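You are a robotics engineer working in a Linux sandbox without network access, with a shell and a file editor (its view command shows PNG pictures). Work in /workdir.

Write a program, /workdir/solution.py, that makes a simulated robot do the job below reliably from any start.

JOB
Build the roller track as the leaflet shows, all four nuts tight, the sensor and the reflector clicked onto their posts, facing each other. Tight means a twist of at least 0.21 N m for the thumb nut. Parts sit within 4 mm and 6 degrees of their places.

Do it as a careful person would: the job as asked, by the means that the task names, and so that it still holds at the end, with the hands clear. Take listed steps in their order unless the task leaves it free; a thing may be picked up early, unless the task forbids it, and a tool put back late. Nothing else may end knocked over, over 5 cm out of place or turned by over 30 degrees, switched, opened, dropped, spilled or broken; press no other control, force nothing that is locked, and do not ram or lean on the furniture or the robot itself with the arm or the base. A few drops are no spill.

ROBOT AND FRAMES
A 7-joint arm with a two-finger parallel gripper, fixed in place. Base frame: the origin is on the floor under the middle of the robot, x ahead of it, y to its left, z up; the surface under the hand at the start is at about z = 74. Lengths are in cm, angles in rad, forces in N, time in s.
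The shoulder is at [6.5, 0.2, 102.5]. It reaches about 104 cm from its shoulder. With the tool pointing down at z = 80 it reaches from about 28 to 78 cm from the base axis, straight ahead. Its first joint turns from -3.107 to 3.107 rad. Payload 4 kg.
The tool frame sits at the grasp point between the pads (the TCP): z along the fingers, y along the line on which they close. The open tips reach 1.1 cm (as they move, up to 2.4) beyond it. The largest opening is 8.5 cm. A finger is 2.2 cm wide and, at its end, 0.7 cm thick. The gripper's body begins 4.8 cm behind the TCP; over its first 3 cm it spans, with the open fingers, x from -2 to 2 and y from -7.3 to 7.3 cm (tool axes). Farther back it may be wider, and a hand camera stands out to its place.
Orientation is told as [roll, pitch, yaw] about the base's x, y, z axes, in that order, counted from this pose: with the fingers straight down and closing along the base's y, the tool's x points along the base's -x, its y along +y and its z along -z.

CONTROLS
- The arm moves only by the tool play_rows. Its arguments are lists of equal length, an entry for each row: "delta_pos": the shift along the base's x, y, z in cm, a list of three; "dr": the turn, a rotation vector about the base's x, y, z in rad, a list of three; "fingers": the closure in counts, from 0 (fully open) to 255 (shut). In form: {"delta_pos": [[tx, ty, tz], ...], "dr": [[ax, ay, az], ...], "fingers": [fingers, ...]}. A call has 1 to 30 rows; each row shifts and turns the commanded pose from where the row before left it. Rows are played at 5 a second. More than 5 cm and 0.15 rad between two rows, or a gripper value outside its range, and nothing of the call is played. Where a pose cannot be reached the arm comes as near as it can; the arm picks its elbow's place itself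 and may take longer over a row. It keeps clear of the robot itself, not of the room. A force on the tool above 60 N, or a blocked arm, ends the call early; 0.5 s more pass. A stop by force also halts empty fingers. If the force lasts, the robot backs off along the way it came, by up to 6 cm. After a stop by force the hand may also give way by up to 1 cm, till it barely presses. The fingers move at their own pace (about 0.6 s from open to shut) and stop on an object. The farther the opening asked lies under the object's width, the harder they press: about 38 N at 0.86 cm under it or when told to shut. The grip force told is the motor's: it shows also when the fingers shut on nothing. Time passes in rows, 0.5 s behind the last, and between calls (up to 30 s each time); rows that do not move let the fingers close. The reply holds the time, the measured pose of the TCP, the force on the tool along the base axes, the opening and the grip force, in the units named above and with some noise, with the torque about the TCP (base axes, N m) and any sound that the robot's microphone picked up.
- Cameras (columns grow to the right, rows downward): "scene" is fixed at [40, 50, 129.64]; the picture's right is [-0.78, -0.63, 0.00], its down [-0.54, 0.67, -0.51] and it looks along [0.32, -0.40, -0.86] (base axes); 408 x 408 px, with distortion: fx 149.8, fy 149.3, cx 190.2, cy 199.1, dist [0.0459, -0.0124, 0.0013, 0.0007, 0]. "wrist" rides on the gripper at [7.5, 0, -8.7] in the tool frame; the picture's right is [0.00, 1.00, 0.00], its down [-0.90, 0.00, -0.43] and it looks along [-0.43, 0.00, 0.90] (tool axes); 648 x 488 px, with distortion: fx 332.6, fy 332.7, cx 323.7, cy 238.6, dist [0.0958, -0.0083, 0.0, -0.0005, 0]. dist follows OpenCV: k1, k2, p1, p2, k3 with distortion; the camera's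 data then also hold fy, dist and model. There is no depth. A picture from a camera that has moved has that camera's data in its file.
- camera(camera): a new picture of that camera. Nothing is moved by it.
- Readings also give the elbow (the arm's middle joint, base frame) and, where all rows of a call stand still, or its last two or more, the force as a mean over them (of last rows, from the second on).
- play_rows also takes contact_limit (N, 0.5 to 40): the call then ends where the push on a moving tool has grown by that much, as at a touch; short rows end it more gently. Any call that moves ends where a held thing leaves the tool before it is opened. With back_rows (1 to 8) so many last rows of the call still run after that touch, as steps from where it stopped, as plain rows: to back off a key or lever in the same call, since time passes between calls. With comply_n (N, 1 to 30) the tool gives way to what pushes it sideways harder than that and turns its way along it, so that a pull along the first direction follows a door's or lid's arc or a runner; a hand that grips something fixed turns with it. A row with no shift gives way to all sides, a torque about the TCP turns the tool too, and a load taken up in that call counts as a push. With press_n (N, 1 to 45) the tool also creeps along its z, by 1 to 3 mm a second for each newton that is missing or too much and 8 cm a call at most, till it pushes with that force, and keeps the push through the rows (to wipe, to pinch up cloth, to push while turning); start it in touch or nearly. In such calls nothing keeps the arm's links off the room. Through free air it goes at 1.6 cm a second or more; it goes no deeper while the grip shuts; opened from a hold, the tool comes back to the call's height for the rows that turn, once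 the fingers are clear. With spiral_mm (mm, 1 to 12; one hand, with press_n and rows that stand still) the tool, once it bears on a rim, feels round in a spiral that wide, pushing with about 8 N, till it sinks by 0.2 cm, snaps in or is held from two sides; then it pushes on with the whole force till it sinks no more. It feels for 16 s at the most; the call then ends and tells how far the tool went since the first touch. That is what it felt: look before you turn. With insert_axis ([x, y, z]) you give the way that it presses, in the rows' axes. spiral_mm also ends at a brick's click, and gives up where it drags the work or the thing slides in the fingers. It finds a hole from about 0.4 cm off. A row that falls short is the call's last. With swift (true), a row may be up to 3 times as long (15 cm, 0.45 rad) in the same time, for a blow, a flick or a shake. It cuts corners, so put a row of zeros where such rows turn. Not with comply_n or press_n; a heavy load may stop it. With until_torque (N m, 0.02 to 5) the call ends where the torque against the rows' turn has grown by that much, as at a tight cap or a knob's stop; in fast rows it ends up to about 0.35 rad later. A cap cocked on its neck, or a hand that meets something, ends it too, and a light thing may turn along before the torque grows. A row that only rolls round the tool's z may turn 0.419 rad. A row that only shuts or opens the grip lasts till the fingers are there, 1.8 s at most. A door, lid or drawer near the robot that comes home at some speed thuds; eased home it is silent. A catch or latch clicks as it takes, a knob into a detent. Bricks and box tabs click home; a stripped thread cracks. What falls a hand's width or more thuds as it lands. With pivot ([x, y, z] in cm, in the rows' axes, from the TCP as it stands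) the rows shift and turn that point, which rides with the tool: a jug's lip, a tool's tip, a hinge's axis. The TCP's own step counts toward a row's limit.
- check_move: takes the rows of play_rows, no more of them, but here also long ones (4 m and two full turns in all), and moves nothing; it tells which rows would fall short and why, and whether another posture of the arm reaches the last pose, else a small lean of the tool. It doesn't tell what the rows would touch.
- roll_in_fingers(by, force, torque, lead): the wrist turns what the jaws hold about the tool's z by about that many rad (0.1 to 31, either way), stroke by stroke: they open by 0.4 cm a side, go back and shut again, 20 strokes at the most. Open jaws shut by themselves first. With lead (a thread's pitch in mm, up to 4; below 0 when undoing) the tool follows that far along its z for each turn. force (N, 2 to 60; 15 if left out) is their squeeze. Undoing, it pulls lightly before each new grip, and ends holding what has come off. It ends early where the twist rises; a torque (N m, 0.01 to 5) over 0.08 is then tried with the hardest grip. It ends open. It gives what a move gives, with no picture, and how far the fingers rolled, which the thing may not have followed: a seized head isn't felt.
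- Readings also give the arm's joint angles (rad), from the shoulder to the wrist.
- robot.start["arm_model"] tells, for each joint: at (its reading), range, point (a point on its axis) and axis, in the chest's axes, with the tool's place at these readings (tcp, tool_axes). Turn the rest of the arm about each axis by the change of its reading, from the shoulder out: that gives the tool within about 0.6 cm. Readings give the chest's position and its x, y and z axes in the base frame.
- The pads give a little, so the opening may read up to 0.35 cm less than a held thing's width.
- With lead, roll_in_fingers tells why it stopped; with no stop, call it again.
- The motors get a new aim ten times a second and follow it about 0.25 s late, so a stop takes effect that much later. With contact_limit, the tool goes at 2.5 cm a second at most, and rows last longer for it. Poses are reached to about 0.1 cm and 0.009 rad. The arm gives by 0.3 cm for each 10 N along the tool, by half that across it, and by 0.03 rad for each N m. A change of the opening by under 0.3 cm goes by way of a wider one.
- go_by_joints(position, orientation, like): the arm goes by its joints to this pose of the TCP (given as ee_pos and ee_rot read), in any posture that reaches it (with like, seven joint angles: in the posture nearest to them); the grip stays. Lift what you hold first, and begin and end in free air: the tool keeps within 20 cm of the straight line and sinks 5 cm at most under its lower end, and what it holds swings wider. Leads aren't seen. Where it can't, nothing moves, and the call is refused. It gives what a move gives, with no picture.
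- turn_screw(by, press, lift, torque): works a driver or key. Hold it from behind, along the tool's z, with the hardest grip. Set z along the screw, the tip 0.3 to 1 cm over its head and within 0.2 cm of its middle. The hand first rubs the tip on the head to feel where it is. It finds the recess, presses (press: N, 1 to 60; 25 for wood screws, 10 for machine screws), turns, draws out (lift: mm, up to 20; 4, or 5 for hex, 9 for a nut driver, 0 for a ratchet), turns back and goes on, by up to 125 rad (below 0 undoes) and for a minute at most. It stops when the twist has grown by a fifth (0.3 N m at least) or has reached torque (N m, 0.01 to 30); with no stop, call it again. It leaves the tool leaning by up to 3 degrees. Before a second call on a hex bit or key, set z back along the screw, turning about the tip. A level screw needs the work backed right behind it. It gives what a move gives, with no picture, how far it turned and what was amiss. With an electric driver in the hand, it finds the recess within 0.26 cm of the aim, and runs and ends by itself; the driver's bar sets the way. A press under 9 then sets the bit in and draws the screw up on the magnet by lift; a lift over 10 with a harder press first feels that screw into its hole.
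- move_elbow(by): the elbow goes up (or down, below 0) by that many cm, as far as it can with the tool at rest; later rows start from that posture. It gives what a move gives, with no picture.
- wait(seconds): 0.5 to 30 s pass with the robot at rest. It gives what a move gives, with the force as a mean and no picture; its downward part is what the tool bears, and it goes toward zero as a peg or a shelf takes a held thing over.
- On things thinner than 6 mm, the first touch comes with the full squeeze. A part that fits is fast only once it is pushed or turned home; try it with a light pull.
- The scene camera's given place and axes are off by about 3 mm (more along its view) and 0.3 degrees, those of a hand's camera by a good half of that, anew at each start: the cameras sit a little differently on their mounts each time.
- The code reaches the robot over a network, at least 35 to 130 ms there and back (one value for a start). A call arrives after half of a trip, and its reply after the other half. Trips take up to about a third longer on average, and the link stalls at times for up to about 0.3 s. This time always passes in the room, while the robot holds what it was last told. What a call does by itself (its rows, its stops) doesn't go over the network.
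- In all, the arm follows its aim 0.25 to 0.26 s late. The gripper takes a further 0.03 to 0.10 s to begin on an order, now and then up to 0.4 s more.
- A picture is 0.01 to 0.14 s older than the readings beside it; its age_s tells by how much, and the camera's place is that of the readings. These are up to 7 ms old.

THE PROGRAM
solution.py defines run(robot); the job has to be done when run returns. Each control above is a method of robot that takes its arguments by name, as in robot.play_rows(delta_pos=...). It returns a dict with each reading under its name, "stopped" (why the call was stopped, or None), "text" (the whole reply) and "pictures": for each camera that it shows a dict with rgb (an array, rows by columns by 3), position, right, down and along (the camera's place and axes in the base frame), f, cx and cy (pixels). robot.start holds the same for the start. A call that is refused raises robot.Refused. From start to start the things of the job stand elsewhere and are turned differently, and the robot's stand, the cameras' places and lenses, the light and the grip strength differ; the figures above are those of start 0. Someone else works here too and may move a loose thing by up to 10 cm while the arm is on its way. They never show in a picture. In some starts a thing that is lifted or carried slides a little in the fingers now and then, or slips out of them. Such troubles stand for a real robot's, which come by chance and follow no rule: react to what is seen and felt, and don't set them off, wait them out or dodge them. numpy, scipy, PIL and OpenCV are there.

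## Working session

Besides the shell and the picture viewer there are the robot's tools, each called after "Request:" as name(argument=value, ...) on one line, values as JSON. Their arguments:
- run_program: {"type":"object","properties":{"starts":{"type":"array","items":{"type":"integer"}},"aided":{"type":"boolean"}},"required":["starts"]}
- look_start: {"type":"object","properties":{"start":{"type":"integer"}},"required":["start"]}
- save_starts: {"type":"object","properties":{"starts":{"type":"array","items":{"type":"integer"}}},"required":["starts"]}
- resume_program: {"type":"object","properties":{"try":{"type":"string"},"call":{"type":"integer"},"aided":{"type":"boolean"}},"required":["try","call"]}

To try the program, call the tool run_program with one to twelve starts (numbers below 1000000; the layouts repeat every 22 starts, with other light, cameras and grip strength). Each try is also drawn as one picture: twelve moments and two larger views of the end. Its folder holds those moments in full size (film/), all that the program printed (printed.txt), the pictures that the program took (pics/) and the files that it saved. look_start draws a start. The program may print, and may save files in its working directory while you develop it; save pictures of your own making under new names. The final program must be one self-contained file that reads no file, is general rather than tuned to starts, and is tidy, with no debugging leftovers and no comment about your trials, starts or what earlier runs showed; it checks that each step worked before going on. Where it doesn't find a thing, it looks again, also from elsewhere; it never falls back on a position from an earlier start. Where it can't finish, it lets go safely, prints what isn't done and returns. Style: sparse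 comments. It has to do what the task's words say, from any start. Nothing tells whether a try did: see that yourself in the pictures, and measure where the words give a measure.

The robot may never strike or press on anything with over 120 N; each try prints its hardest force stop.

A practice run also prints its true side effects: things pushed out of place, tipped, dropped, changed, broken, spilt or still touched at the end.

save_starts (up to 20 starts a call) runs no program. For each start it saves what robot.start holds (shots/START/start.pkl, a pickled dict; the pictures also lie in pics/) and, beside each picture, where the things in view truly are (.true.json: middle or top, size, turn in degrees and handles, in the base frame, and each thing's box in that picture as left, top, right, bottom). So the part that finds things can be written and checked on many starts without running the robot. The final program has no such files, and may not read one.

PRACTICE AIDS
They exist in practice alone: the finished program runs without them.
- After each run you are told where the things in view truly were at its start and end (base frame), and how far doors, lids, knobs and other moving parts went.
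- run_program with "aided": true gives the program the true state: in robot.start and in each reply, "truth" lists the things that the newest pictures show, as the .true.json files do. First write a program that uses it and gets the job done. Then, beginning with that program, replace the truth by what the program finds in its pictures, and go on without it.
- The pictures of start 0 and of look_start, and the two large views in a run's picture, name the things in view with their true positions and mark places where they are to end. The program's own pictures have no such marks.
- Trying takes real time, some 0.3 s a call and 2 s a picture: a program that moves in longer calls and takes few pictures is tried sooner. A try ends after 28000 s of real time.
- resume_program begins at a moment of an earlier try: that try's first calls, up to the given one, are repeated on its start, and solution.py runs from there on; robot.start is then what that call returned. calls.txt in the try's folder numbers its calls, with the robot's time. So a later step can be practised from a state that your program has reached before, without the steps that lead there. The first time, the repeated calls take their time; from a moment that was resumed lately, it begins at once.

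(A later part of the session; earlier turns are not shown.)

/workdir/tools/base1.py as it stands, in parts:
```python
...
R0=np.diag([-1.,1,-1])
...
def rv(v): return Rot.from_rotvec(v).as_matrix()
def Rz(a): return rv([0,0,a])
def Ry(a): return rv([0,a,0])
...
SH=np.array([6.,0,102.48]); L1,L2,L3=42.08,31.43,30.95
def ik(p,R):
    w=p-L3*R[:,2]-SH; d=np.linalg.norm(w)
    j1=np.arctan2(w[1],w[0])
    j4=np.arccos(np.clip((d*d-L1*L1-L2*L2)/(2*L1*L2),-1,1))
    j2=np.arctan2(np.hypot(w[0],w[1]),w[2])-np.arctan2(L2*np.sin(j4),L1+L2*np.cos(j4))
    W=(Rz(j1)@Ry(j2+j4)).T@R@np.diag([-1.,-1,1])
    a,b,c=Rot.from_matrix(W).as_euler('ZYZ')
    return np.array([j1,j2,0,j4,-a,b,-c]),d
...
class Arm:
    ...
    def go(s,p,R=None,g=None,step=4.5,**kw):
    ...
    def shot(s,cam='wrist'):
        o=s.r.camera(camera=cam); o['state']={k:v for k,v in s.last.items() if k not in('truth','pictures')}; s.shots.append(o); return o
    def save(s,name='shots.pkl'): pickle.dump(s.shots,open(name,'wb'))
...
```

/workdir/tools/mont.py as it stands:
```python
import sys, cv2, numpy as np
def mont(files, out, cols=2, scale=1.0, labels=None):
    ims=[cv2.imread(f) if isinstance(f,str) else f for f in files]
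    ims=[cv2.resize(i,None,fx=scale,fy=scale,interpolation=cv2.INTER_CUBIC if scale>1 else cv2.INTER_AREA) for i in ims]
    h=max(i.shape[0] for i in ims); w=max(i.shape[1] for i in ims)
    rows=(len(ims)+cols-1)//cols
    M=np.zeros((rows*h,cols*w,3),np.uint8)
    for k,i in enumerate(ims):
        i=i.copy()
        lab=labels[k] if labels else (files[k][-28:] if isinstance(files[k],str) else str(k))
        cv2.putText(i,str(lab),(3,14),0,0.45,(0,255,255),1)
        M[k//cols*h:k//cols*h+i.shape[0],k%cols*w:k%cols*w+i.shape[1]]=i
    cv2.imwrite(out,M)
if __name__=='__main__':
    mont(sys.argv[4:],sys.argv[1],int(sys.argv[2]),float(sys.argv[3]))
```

View /workdir/view/a.png

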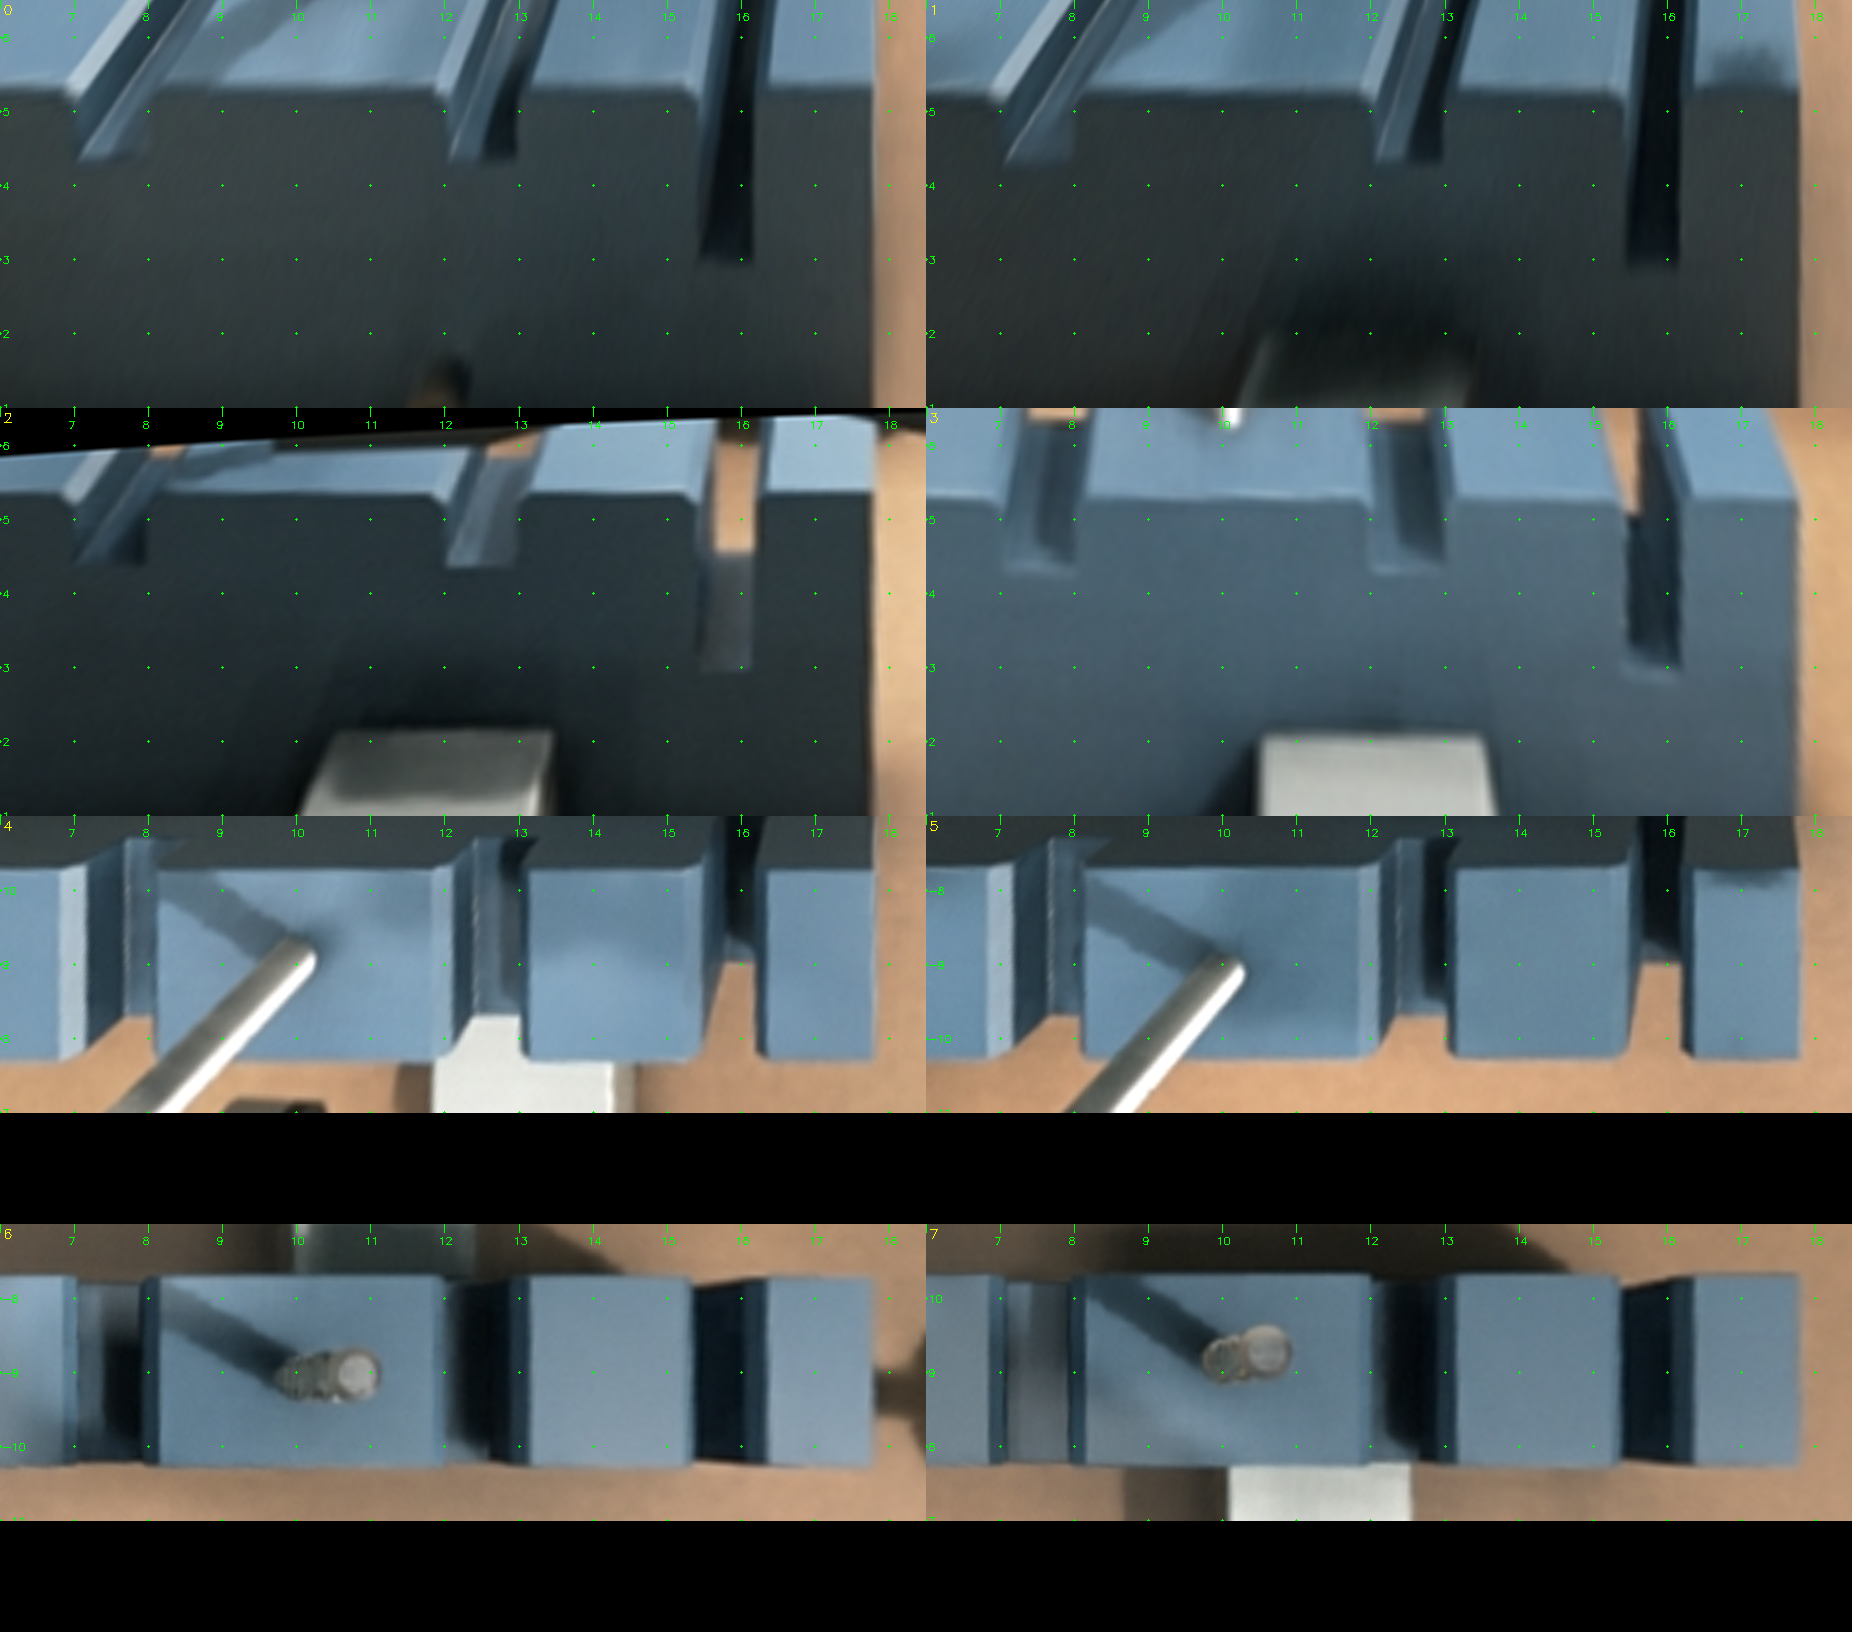

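```bash
cd /workdir; cat tools/base1.py - > solution.py <<'E'
def pose(az,tilt,spin): return Rz(az)@Ry(-tilt)@Rz(np.pi+spin)@R0
def swing(a,p,R):
    q0,_=ik(a.p,a.R); q1,_=ik(p,R)
    n=int(abs(q1[6]-q0[6])+abs(q1[0]-q0[0]))+1; p0=a.p.copy(); R0_=a.R.copy()
    def dec(p,R,q):
        az=q[0]; d=Rz(-az)@(p-SH); t=Rz(-az)@R[:,2]; ax=np.cross([0,0,-1],t); ax=ax/max(np.linalg.norm(ax),1e-9)*np.arccos(min(1,-t[2]))
        M=rv(-ax)@Rz(-az)@R; return np.r_[az,d,ax,np.arctan2(M[1,0],M[0,0])]
    u,v=dec(p0,R0_,q0),dec(p,R,q1)
    for k in range(1,n+1):
        w=u+(v-u)*k/n; a.go(SH+Rz(w[0])@w[1:4],Rz(w[0])@rv(w[4:7])@Rz(np.pi+w[7])@R0)
def run(robot):
    a=Arm(robot); pi=np.pi; T=robot.start['truth']
    F=[t for t in T if t['name']=='track frame'][0]; c=np.array(F['centre']); az=np.arctan2(c[1],c[0]-6)
    for k,d in enumerate((-.7,0,.7)):
        p=SH+Rz(az+d)@[56,0,12.5]; R=pose(az+d,0.38,0)
        (a.go if k else a.jump)(p,R); a.shot()['tag']='survey'
    for spin in(-2.3,-.8,.8,2.3):
        R=pose(az,0,spin); p=c+R@[2,0,-19]; swing(a,p,R); a.shot()['tag']='frame'
    swing(a,SH+Rz(az)@[np.hypot(c[0]-6,c[1])+3,-6,-2],pose(az,0.8,0)); a.shot()['tag']='leaflet'
    seen={}
    for t in sorted(T,key=lambda t:t['centre'][1]):
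        if t['name']=='track frame' or seen.get(t['name'],0)>=(2 if t['name'] in('steel roller','thumb nut') else 1): continue
        seen[t['name']]=seen.get(t['name'],0)+1
        c=np.array(t['centre']); az=np.arctan2(c[1],c[0]-6); r=np.hypot(c[0]-6,c[1])
        yaw=np.radians(t['yaw'])+(pi/2 if t['name']=='end stop' else 0)
        spin=(yaw-az+pi/2)%pi-pi/2; tilt=max(0,(r-69)/31)
        R=pose(az,tilt,spin); p=np.r_[c[:2],77]-R[:,2]*10
        swing(a,p,R); a.shot()['tag']=t['name']
    for s in a.shots: s['truth']=T
    a.save()
E
```

```text
(no output)
```

Request:
run_program(starts=[1,3,5,6,8,9,10,13], aided=true)

```text
start 1: the program ran to its end; ended at 67 s after 50 calls; force stops 0; side effects: none; picture: runs/007_start1/film.png
truly, at the start (base frame, cm): track frame middle [55.5, 17.1, 78.4], turned -91.0 degrees; steel roller middle [34.5, -11.1, 75.2], turned -81.0 degrees; steel roller middle [44.7, -15.2, 76.4], turned -76.0 degrees; steel roller middle [55.4, -12.6, 76.4], turned -76.0 degrees; steel roller middle [60.8, -11.2, 76.4], turned -76.0 degrees; brake roller middle [50.1, -13.9, 76.4], turned -76.0 degrees; steel roller middle [72.3, -9.7, 75.2], turned -166.0 degrees; guide rail middle [53.1, 41.1, 75.1], turned 12.0 degrees; guide rail middle [62.1, 49.8, 75.1], turned -7.0 degrees; end stop middle [37.6, 23.5, 76.7], turned 9.0 degrees; thumb nut middle [44.3, 55.9, 74.9], turned -88.0 degrees; thumb nut middle [75.5, 39.2, 74.9], turned 108.0 degrees; thumb nut middle [73.2, 28.2, 74.9], turned 47.0 degrees; thumb nut middle [61.3, 72.6, 74.9], turned 80.0 degrees; light sensor middle [65.9, 59.2, 76.1], turned -41.0 degrees; reflector middle [43.6, 60.9, 76.1], turned 177.0 degrees
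truly, at the end (base frame, cm): track frame middle [55.5, 17.1, 78.4], turned -91.0 degrees; steel roller middle [34.5, -11.1, 75.2], turned -81.0 degrees; steel roller middle [44.7, -15.2, 76.4], turned -76.0 degrees; steel roller middle [55.4, -12.6, 76.4], turned -76.0 degrees; steel roller middle [60.8, -11.2, 76.4], turned -76.0 degrees; brake roller middle [50.1, -13.9, 76.4], turned -76.0 degrees; steel roller middle [72.3, -9.7, 75.2], turned -166.0 degrees; guide rail middle [53.1, 41.1, 75.1], turned 12.0 degrees; guide rail middle [62.1, 49.8, 75.1], turned -7.0 degrees; end stop middle [37.6, 23.5, 76.7], turned 9.0 degrees; thumb nut middle [44.3, 55.9, 74.9], turned -88.0 degrees; thumb nut middle [75.5, 39.2, 74.9], turned 108.0 degrees; thumb nut middle [73.2, 28.2, 74.9], turned 47.0 degrees; light sensor middle [65.9, 59.2, 76.1], turned -41.0 degrees; reflector middle [43.6, 60.9, 76.1], turned 177.0 degrees

start 3: the program ran to its end; ended at 80 s after 53 calls; force stops 0; side effects: none; picture: runs/007_start3/film.png
truly, at the start (base frame, cm): track frame middle [64.0, 5.7, 78.4], turned 85.0 degrees; steel roller middle [51.8, -24.5, 76.4], turned -96.0 degrees; steel roller middle [57.3, -25.1, 76.4], turned -96.0 degrees; steel roller middle [68.2, -26.3, 76.4], turned -96.0 degrees; steel roller middle [73.7, -26.9, 76.4], turned -96.0 degrees; brake roller middle [62.7, -25.7, 76.4], turned -96.0 degrees; steel roller middle [85.8, -30.1, 75.2], turned 52.0 degrees; guide rail middle [59.3, 27.0, 75.1], turned -1.0 degrees; guide rail middle [66.1, 37.4, 75.1], turned 6.0 degrees; end stop middle [44.3, 5.3, 76.7], turned -5.0 degrees; thumb nut middle [74.7, 50.0, 74.9], turned -146.0 degrees; thumb nut middle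 [47.5, 32.0, 74.9], turned -80.0 degrees; thumb nut middle [42.5, 35.9, 74.9], turned -18.0 degrees; thumb nut middle [58.1, 55.7, 74.9], turned 13.0 degrees; light sensor middle [46.5, 45.4, 76.1], turned 92.0 degrees; reflector middle [61.0, 46.6, 76.1], turned -33.0 degrees
truly, at the end (base frame, cm): track frame middle [64.0, 5.7, 78.4], turned 85.0 degrees; steel roller middle [51.8, -24.5, 76.4], turned -96.0 degrees; steel roller middle [57.3, -25.1, 76.4], turned -96.0 degrees; steel roller middle [68.2, -26.3, 76.4], turned -96.0 degrees; steel roller middle [73.7, -26.9, 76.4], turned -96.0 degrees; brake roller middle [62.7, -25.7, 76.4], turned -96.0 degrees; steel roller middle [85.8, -30.1, 75.2], turned 52.0 degrees; guide rail middle [59.3, 27.0, 75.1], turned -1.0 degrees; guide rail middle [66.1, 37.4, 75.1], turned 6.0 degrees; end stop middle [44.3, 5.3, 76.7], turned -5.0 degrees; thumb nut middle [74.7, 50.0, 74.9], turned -146.0 degrees; thumb nut middle [47.5, 32.0, 74.9], turned -80.0 degrees; thumb nut middle [42.5, 35.9, 74.9], turned -18.0 degrees; thumb nut middle [58.1, 55.7, 74.9], turned 13.0 degrees; light sensor middle [46.5, 45.4, 76.1], turned 92.0 degrees; reflector middle [61.0, 46.6, 76.1], turned -33.0 degrees

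start 5: the program ran to its end; ended at 59 s after 44 calls; force stops 0; side effects: none; picture: runs/007_start5/film.png
truly, at the start (base frame, cm): track frame middle [67.8, 1.9, 78.4], turned -91.0 degrees; steel roller middle [45.3, -15.1, 75.2], turned 92.0 degrees; steel roller middle [56.9, -25.5, 76.4], turned -93.0 degrees; steel roller middle [67.9, -26.1, 76.4], turned -93.0 degrees; steel roller middle [72.8, -36.1, 76.0], turned 87.0 degrees; brake roller middle [62.4, -25.8, 76.4], turned -93.0 degrees; steel roller middle [78.9, -26.7, 76.4], turned -93.0 degrees; guide rail middle [56.0, 23.2, 75.1], turned 5.0 degrees; guide rail middle [59.9, 28.3, 75.1], turned 0.0 degrees; end stop middle [45.3, 5.3, 76.7], turned 24.0 degrees; thumb nut middle [49.7, 43.4, 74.9], turned -144.0 degrees; thumb nut middle [47.1, 37.5, 74.9], turned 139.0 degrees; thumb nut middle [64.5, 34.9, 74.9], turned -65.0 degrees; thumb nut middle [78.7, 29.6, 74.9], turned 85.0 degrees; light sensor middle [76.0, 23.2, 76.1], turned -127.0 degrees; reflector middle [50.0, 52.8, 76.1], turned 131.0 degrees
truly, at the end (base frame, cm): track frame middle [67.8, 1.9, 78.4], turned -91.0 degrees; steel roller middle [45.3, -15.1, 75.2], turned 92.0 degrees; steel roller middle [56.9, -25.5, 76.4], turned -93.0 degrees; steel roller middle [67.9, -26.1, 76.4], turned -93.0 degrees; steel roller middle [72.8, -36.1, 76.0], turned 87.0 degrees; brake roller middle [62.4, -25.8, 76.4], turned -93.0 degrees; steel roller middle [78.9, -26.7, 76.4], turned -93.0 degrees; guide rail middle [56.0, 23.2, 75.1], turned 5.0 degrees; guide rail middle [59.9, 28.3, 75.1], turned 0.0 degrees; end stop middle [45.3, 5.3, 76.7], turned 24.0 degrees; thumb nut middle [49.7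, 43.4, 74.9], turned -144.0 degrees; thumb nut middle [47.1, 37.5, 74.9], turned 139.0 degrees; thumb nut middle [64.5, 34.9, 74.9], turned -65.0 degrees; light sensor middle [76.0, 23.2, 76.1], turned -127.0 degrees; reflector middle [50.0, 52.8, 76.1], turned 131.0 degrees

start 6: the program ran to its end; ended at 61 s after 47 calls; force stops 0; side effects: none; picture: runs/007_start6/film.png
truly, at the start (base frame, cm): track frame middle [53.7, -8.2, 78.4], turned -91.0 degrees; steel roller middle [47.3, -29.4, 75.2], turned 179.0 degrees; steel roller middle [40.2, -43.0, 76.4], turned -102.0 degrees; steel roller middle [67.6, -50.3, 75.2], turned 89.0 degrees; steel roller middle [55.0, -53.3, 76.3], turned -101.0 degrees; brake roller middle [45.6, -44.1, 76.4], turned -102.0 degrees; steel roller middle [61.7, -47.4, 76.4], turned -102.0 degrees; guide rail middle [55.3, 12.9, 75.1], turned -7.0 degrees; guide rail middle [58.0, 20.2, 75.1], turned -5.0 degrees; end stop middle [33.8, -1.6, 76.7], turned -26.0 degrees; thumb nut middle [44.8, 36.5, 74.9], turned -100.0 degrees; thumb nut middle [37.6, 17.1, 74.9], turned 12.0 degrees; thumb nut middle [39.5, 34.2, 74.9], turned -59.0 degrees; thumb nut middle [52.8, 27.7, 74.9], turned 18.0 degrees; light sensor middle [55.9, 33.0, 76.1], turned -166.0 degrees; reflector middle [66.1, 35.3, 76.1], turned -91.0 degrees
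truly, at the end (base frame, cm): track frame middle [53.7, -8.2, 78.4], turned -91.0 degrees; steel roller middle [47.3, -29.4, 75.2], turned 179.0 degrees; steel roller middle [40.2, -43.0, 76.4], turned -102.0 degrees; steel roller middle [67.6, -50.3, 75.2], turned 89.0 degrees; steel roller middle [55.0, -53.3, 76.3], turned -101.0 degrees; brake roller middle [45.6, -44.1, 76.4], turned -102.0 degrees; steel roller middle [61.7, -47.4, 76.4], turned -102.0 degrees; guide rail middle [55.3, 12.9, 75.1], turned -7.0 degrees; guide rail middle [58.0, 20.2, 75.1], turned -5.0 degrees; end stop middle [33.8, -1.6, 76.7], turned -26.0 degrees; thumb nut middle [44.8, 36.5, 74.9], turned -100.0 degrees; thumb nut middle [37.6, 17.1, 74.9], turned 12.0 degrees; thumb nut middle [39.5, 34.2, 74.9], turned -59.0 degrees; thumb nut middle [52.8, 27.7, 74.9], turned 18.0 degrees; light sensor middle [55.9, 33.0, 76.1], turned -166.0 degrees; reflector middle [66.1, 35.3, 76.1], turned -91.0 degrees

start 8: the program ran to its end; ended at 73 s after 50 calls; force stops 0; side effects: none; picture: runs/007_start8/film.png
truly, at the start (base frame, cm): track frame middle [58.5, 20.0, 78.4], turned -90.0 degrees; steel roller middle [34.5, -19.7, 75.2], turned 94.0 degrees; steel roller middle [43.8, -12.5, 76.4], turned -91.0 degrees; steel roller middle [54.8, -12.7, 76.4], turned -91.0 degrees; steel roller middle [60.3, -12.8, 76.4], turned -91.0 degrees; brake roller middle [49.3, -12.6, 76.4], turned -91.0 degrees; steel roller middle [75.3, 3.4, 75.2], turned -88.0 degrees; guide rail middle [56.8, 40.6, 75.1], turned -2.0 degrees; guide rail middle [71.5, 55.4, 75.1], turned -18.0 degrees; end stop middle [41.9, 18.4, 76.7], turned -174.0 degrees; thumb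 nut middle [39.6, 46.2, 74.9], turned -87.0 degrees; thumb nut middle [59.4, 69.2, 74.9], turned 88.0 degrees; thumb nut middle [44.5, 48.5, 74.9], turned -46.0 degrees; thumb nut middle [48.3, 72.0, 74.9], turned -98.0 degrees; light sensor middle [48.3, 55.9, 76.1], turned 12.0 degrees; reflector middle [39.7, 61.6, 76.1], turned 157.0 degrees
truly, at the end (base frame, cm): track frame middle [58.5, 20.0, 78.4], turned -90.0 degrees; steel roller middle [43.8, -12.5, 76.4], turned -91.0 degrees; steel roller middle [54.8, -12.7, 76.4], turned -91.0 degrees; steel roller middle [60.3, -12.8, 76.4], turned -91.0 degrees; brake roller middle [49.3, -12.6, 76.4], turned -91.0 degrees; steel roller middle [75.3, 3.4, 75.2], turned -88.0 degrees; guide rail middle [56.8, 40.6, 75.1], turned -2.0 degrees; guide rail middle [71.5, 55.4, 75.1], turned -18.0 degrees; end stop middle [41.9, 18.4, 76.7], turned -174.0 degrees; thumb nut middle [39.6, 46.2, 74.9], turned -87.0 degrees; thumb nut middle [59.4, 69.2, 74.9], turned 88.0 degrees; thumb nut middle [44.5, 48.5, 74.9], turned -46.0 degrees; thumb nut middle [48.3, 72.0, 74.9], turned -98.0 degrees; light sensor middle [48.3, 55.9, 76.1], turned 12.0 degrees; reflector middle [39.7, 61.6, 76.1], turned 157.0 degrees

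start 9: the program ran to its end; ended at 69 s after 47 calls; force stops 0; side effects: none; picture: runs/007_start9/film.png
truly, at the start (base frame, cm): track frame middle [50.3, 3.5, 78.4], turned -89.0 degrees; steel roller middle [37.0, -26.2, 76.4], turned -103.0 degrees; steel roller middle [42.3, -27.5, 76.4], turned -103.0 degrees; steel roller middle [53.1, -30.0, 76.4], turned -103.0 degrees; steel roller middle [58.4, -31.2, 76.4], turned -103.0 degrees; brake roller middle [31.3, -22.0, 75.2], turned -85.0 degrees; steel roller middle [68.3, -37.7, 75.2], turned -149.0 degrees; guide rail middle [29.8, 15.8, 75.1], turned 92.0 degrees; guide rail middle [48.9, 58.6, 75.1], turned -87.0 degrees; end stop middle [34.2, 11.0, 76.7], turned 0.0 degrees; thumb nut middle [40.5, 46.6, 74.9], turned 29.0 degrees; thumb nut middle [67.4, 15.7, 74.9], turned 1.0 degrees; thumb nut middle [43.8, 24.2, 74.9], turned 70.0 degrees; thumb nut middle [65.3, 32.1, 74.9], turned -48.0 degrees; light sensor middle [52.3, 40.0, 76.1], turned 73.0 degrees; reflector middle [38.3, 33.0, 76.1], turned 113.0 degrees
truly, at the end (base frame, cm): track frame middle [50.3, 3.5, 78.4], turned -89.0 degrees; steel roller middle [37.0, -26.2, 76.4], turned -103.0 degrees; steel roller middle [42.3, -27.5, 76.4], turned -103.0 degrees; brake roller middle [31.3, -22.0, 75.2], turned -85.0 degrees; steel roller middle [68.3, -37.7, 75.2], turned -149.0 degrees; guide rail middle [29.8, 15.8, 75.1], turned 92.0 degrees; guide rail middle [48.9, 58.6, 75.1], turned -87.0 degrees; end stop middle [34.2, 11.0, 76.7], turned 0.0 degrees; thumb nut middle [40.5, 46.6, 74.9], turned 29.0 degrees; thumb nut middle [43.8, 24.2, 74.9], turned 70.0 degrees; thumb nut middle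 [65.3, 32.1, 74.9], turned -48.0 degrees; light sensor middle [52.3, 40.0, 76.1], turned 73.0 degrees; reflector middle [38.3, 33.0, 76.1], turned 113.0 degrees; ear defenders middle [93.0, 62.5, 78.1], turned -80.0 degrees; roller track leaflet middle [86.2, 10.4, 87.3], turned -74.0 degrees

start 10: the program ran to its end; ended at 53 s after 44 calls; force stops 0; side effects: none; picture: runs/007_start10/film.png
truly, at the start (base frame, cm): track frame middle [30.5, -49.6, 78.4], turned -132.0 degrees; steel roller middle [-5.0, -56.9, 76.4], turned -132.0 degrees; steel roller middle [-0.9, -60.5, 76.4], turned -132.0 degrees; steel roller middle [7.3, -67.9, 76.4], turned -132.0 degrees; steel roller middle [11.4, -71.5, 76.4], turned -132.0 degrees; brake roller middle [3.2, -64.2, 76.4], turned -132.0 degrees; steel roller middle [20.8, -80.6, 75.2], turned -101.0 degrees; guide rail middle [43.4, -32.5, 75.1], turned -41.0 degrees; guide rail middle [50.5, -21.0, 75.1], turned -48.0 degrees; end stop middle [15.4, -36.0, 76.7], turned 149.0 degrees; thumb nut middle [61.8, -14.3, 74.9], turned 7.0 degrees; thumb nut middle [38.6, -5.8, 74.9], turned 109.0 degrees; thumb nut middle [54.1, 4.2, 74.9], turned -6.0 degrees; thumb nut middle [50.9, -29.3, 74.9], turned 13.0 degrees; light sensor middle [54.9, -5.2, 76.1], turned 142.0 degrees; reflector middle [68.6, -20.1, 76.1], turned -1.0 degrees
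truly, at the end (base frame, cm): track frame middle [30.5, -49.6, 78.4], turned -132.0 degrees; steel roller middle [-5.0, -56.9, 76.4], turned -132.0 degrees; steel roller middle [-0.9, -60.5, 76.4], turned -132.0 degrees; steel roller middle [7.3, -67.9, 76.4], turned -132.0 degrees; steel roller middle [11.4, -71.5, 76.4], turned -132.0 degrees; brake roller middle [3.2, -64.2, 76.4], turned -132.0 degrees; steel roller middle [20.8, -80.6, 75.2], turned -101.0 degrees; guide rail middle [43.4, -32.5, 75.1], turned -41.0 degrees; guide rail middle [50.5, -21.0, 75.1], turned -48.0 degrees; end stop middle [15.4, -36.0, 76.7], turned 149.0 degrees; thumb nut middle [61.8, -14.3, 74.9], turned 7.0 degrees; thumb nut middle [38.6, -5.8, 74.9], turned 109.0 degrees; thumb nut middle [54.1, 4.2, 74.9], turned -6.0 degrees; thumb nut middle [50.9, -29.3, 74.9], turned 13.0 degrees; light sensor middle [54.9, -5.2, 76.1], turned 142.0 degrees; reflector middle [68.6, -20.1, 76.1], turned -1.0 degrees

start 13: the program ran to its end; ended at 58 s after 43 calls; force stops 0; side effects: none; picture: runs/007_start13/film.png
truly, at the start (base frame, cm): track frame middle [69.7, 1.8, 78.4], turned -92.0 degrees; steel roller middle [49.8, -31.2, 76.4], turned -99.0 degrees; steel roller middle [55.2, -32.0, 76.4], turned -99.0 degrees; steel roller middle [66.1, -33.7, 76.4], turned -99.0 degrees; steel roller middle [71.5, -34.6, 76.4], turned -99.0 degrees; brake roller middle [60.7, -32.9, 76.4], turned -99.0 degrees; steel roller middle [84.7, -39.1, 75.2], turned 101.0 degrees; guide rail middle [63.5, 22.0, 75.1], turned -1.0 degrees; guide rail middle [73.7, 26.8, 75.1], turned -178.0 degrees; end stop middle [51.0, -6.7, 76.7], turned -172.0 degrees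; thumb nut middle [54.4, 43.4, 74.9], turned 37.0 degrees; thumb nut middle [63.8, 55.2, 74.9], turned -77.0 degrees; thumb nut middle [49.9, 8.0, 74.9], turned 130.0 degrees; thumb nut middle [63.4, 41.9, 74.9], turned -163.0 degrees; light sensor middle [55.2, 35.5, 76.1], turned 49.0 degrees; reflector middle [48.2, 30.7, 76.1], turned -119.0 degrees
truly, at the end (base frame, cm): track frame middle [69.7, 1.8, 78.4], turned -92.0 degrees; steel roller middle [49.8, -31.2, 76.4], turned -99.0 degrees; steel roller middle [55.2, -32.0, 76.4], turned -99.0 degrees; steel roller middle [66.1, -33.7, 76.4], turned -99.0 degrees; steel roller middle [71.5, -34.6, 76.4], turned -99.0 degrees; brake roller middle [60.7, -32.9, 76.4], turned -99.0 degrees; steel roller middle [84.7, -39.1, 75.2], turned 101.0 degrees; guide rail middle [63.5, 22.0, 75.1], turned -1.0 degrees; guide rail middle [73.7, 26.8, 75.1], turned -178.0 degrees; end stop middle [51.0, -6.7, 76.7], turned -172.0 degrees; thumb nut middle [54.4, 43.4, 74.9], turned 37.0 degrees; thumb nut middle [63.8, 55.2, 74.9], turned -77.0 degrees; thumb nut middle [49.9, 8.0, 74.9], turned 130.0 degrees; thumb nut middle [63.4, 41.9, 74.9], turned -163.0 degrees; light sensor middle [55.2, 35.5, 76.1], turned 49.0 degrees; reflector middle [48.2, 30.7, 76.1], turned -119.0 degrees
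```

```bash
cd /workdir
python3 - <<'E'
import sys; sys.path.insert(0,'tools')
from geo import *
from mont import mont
ims=[]
for s in (1,3,6,10):
    S=pickle.load(open(f'runs/007_start{s}/shots.pkl','rb'))
    ims+=[x['pictures']['wrist']['rgb'][...,::-1] for x in S[:3]]
mont(ims,'view/a.png',3,0.85)
ims=[]
for s in (1,3,5,6,8,9,10,13):
    S=pickle.load(open(f'runs/007_start{s}/shots.pkl','rb'))
    ims+=[S[7]['pictures']['wrist']['rgb'][...,::-1]]
mont(ims,'view/b.png',4,0.7)
E
grep -h leaflet runs/007*/pics/*.json | head -3; ls runs/007_start1/pics | head -8
```

```text
000_scene.json
000_scene.png
000_wrist.json
000_wrist.png
003_wrist.json
003_wrist.png
005_wrist.json
005_wrist.png
```

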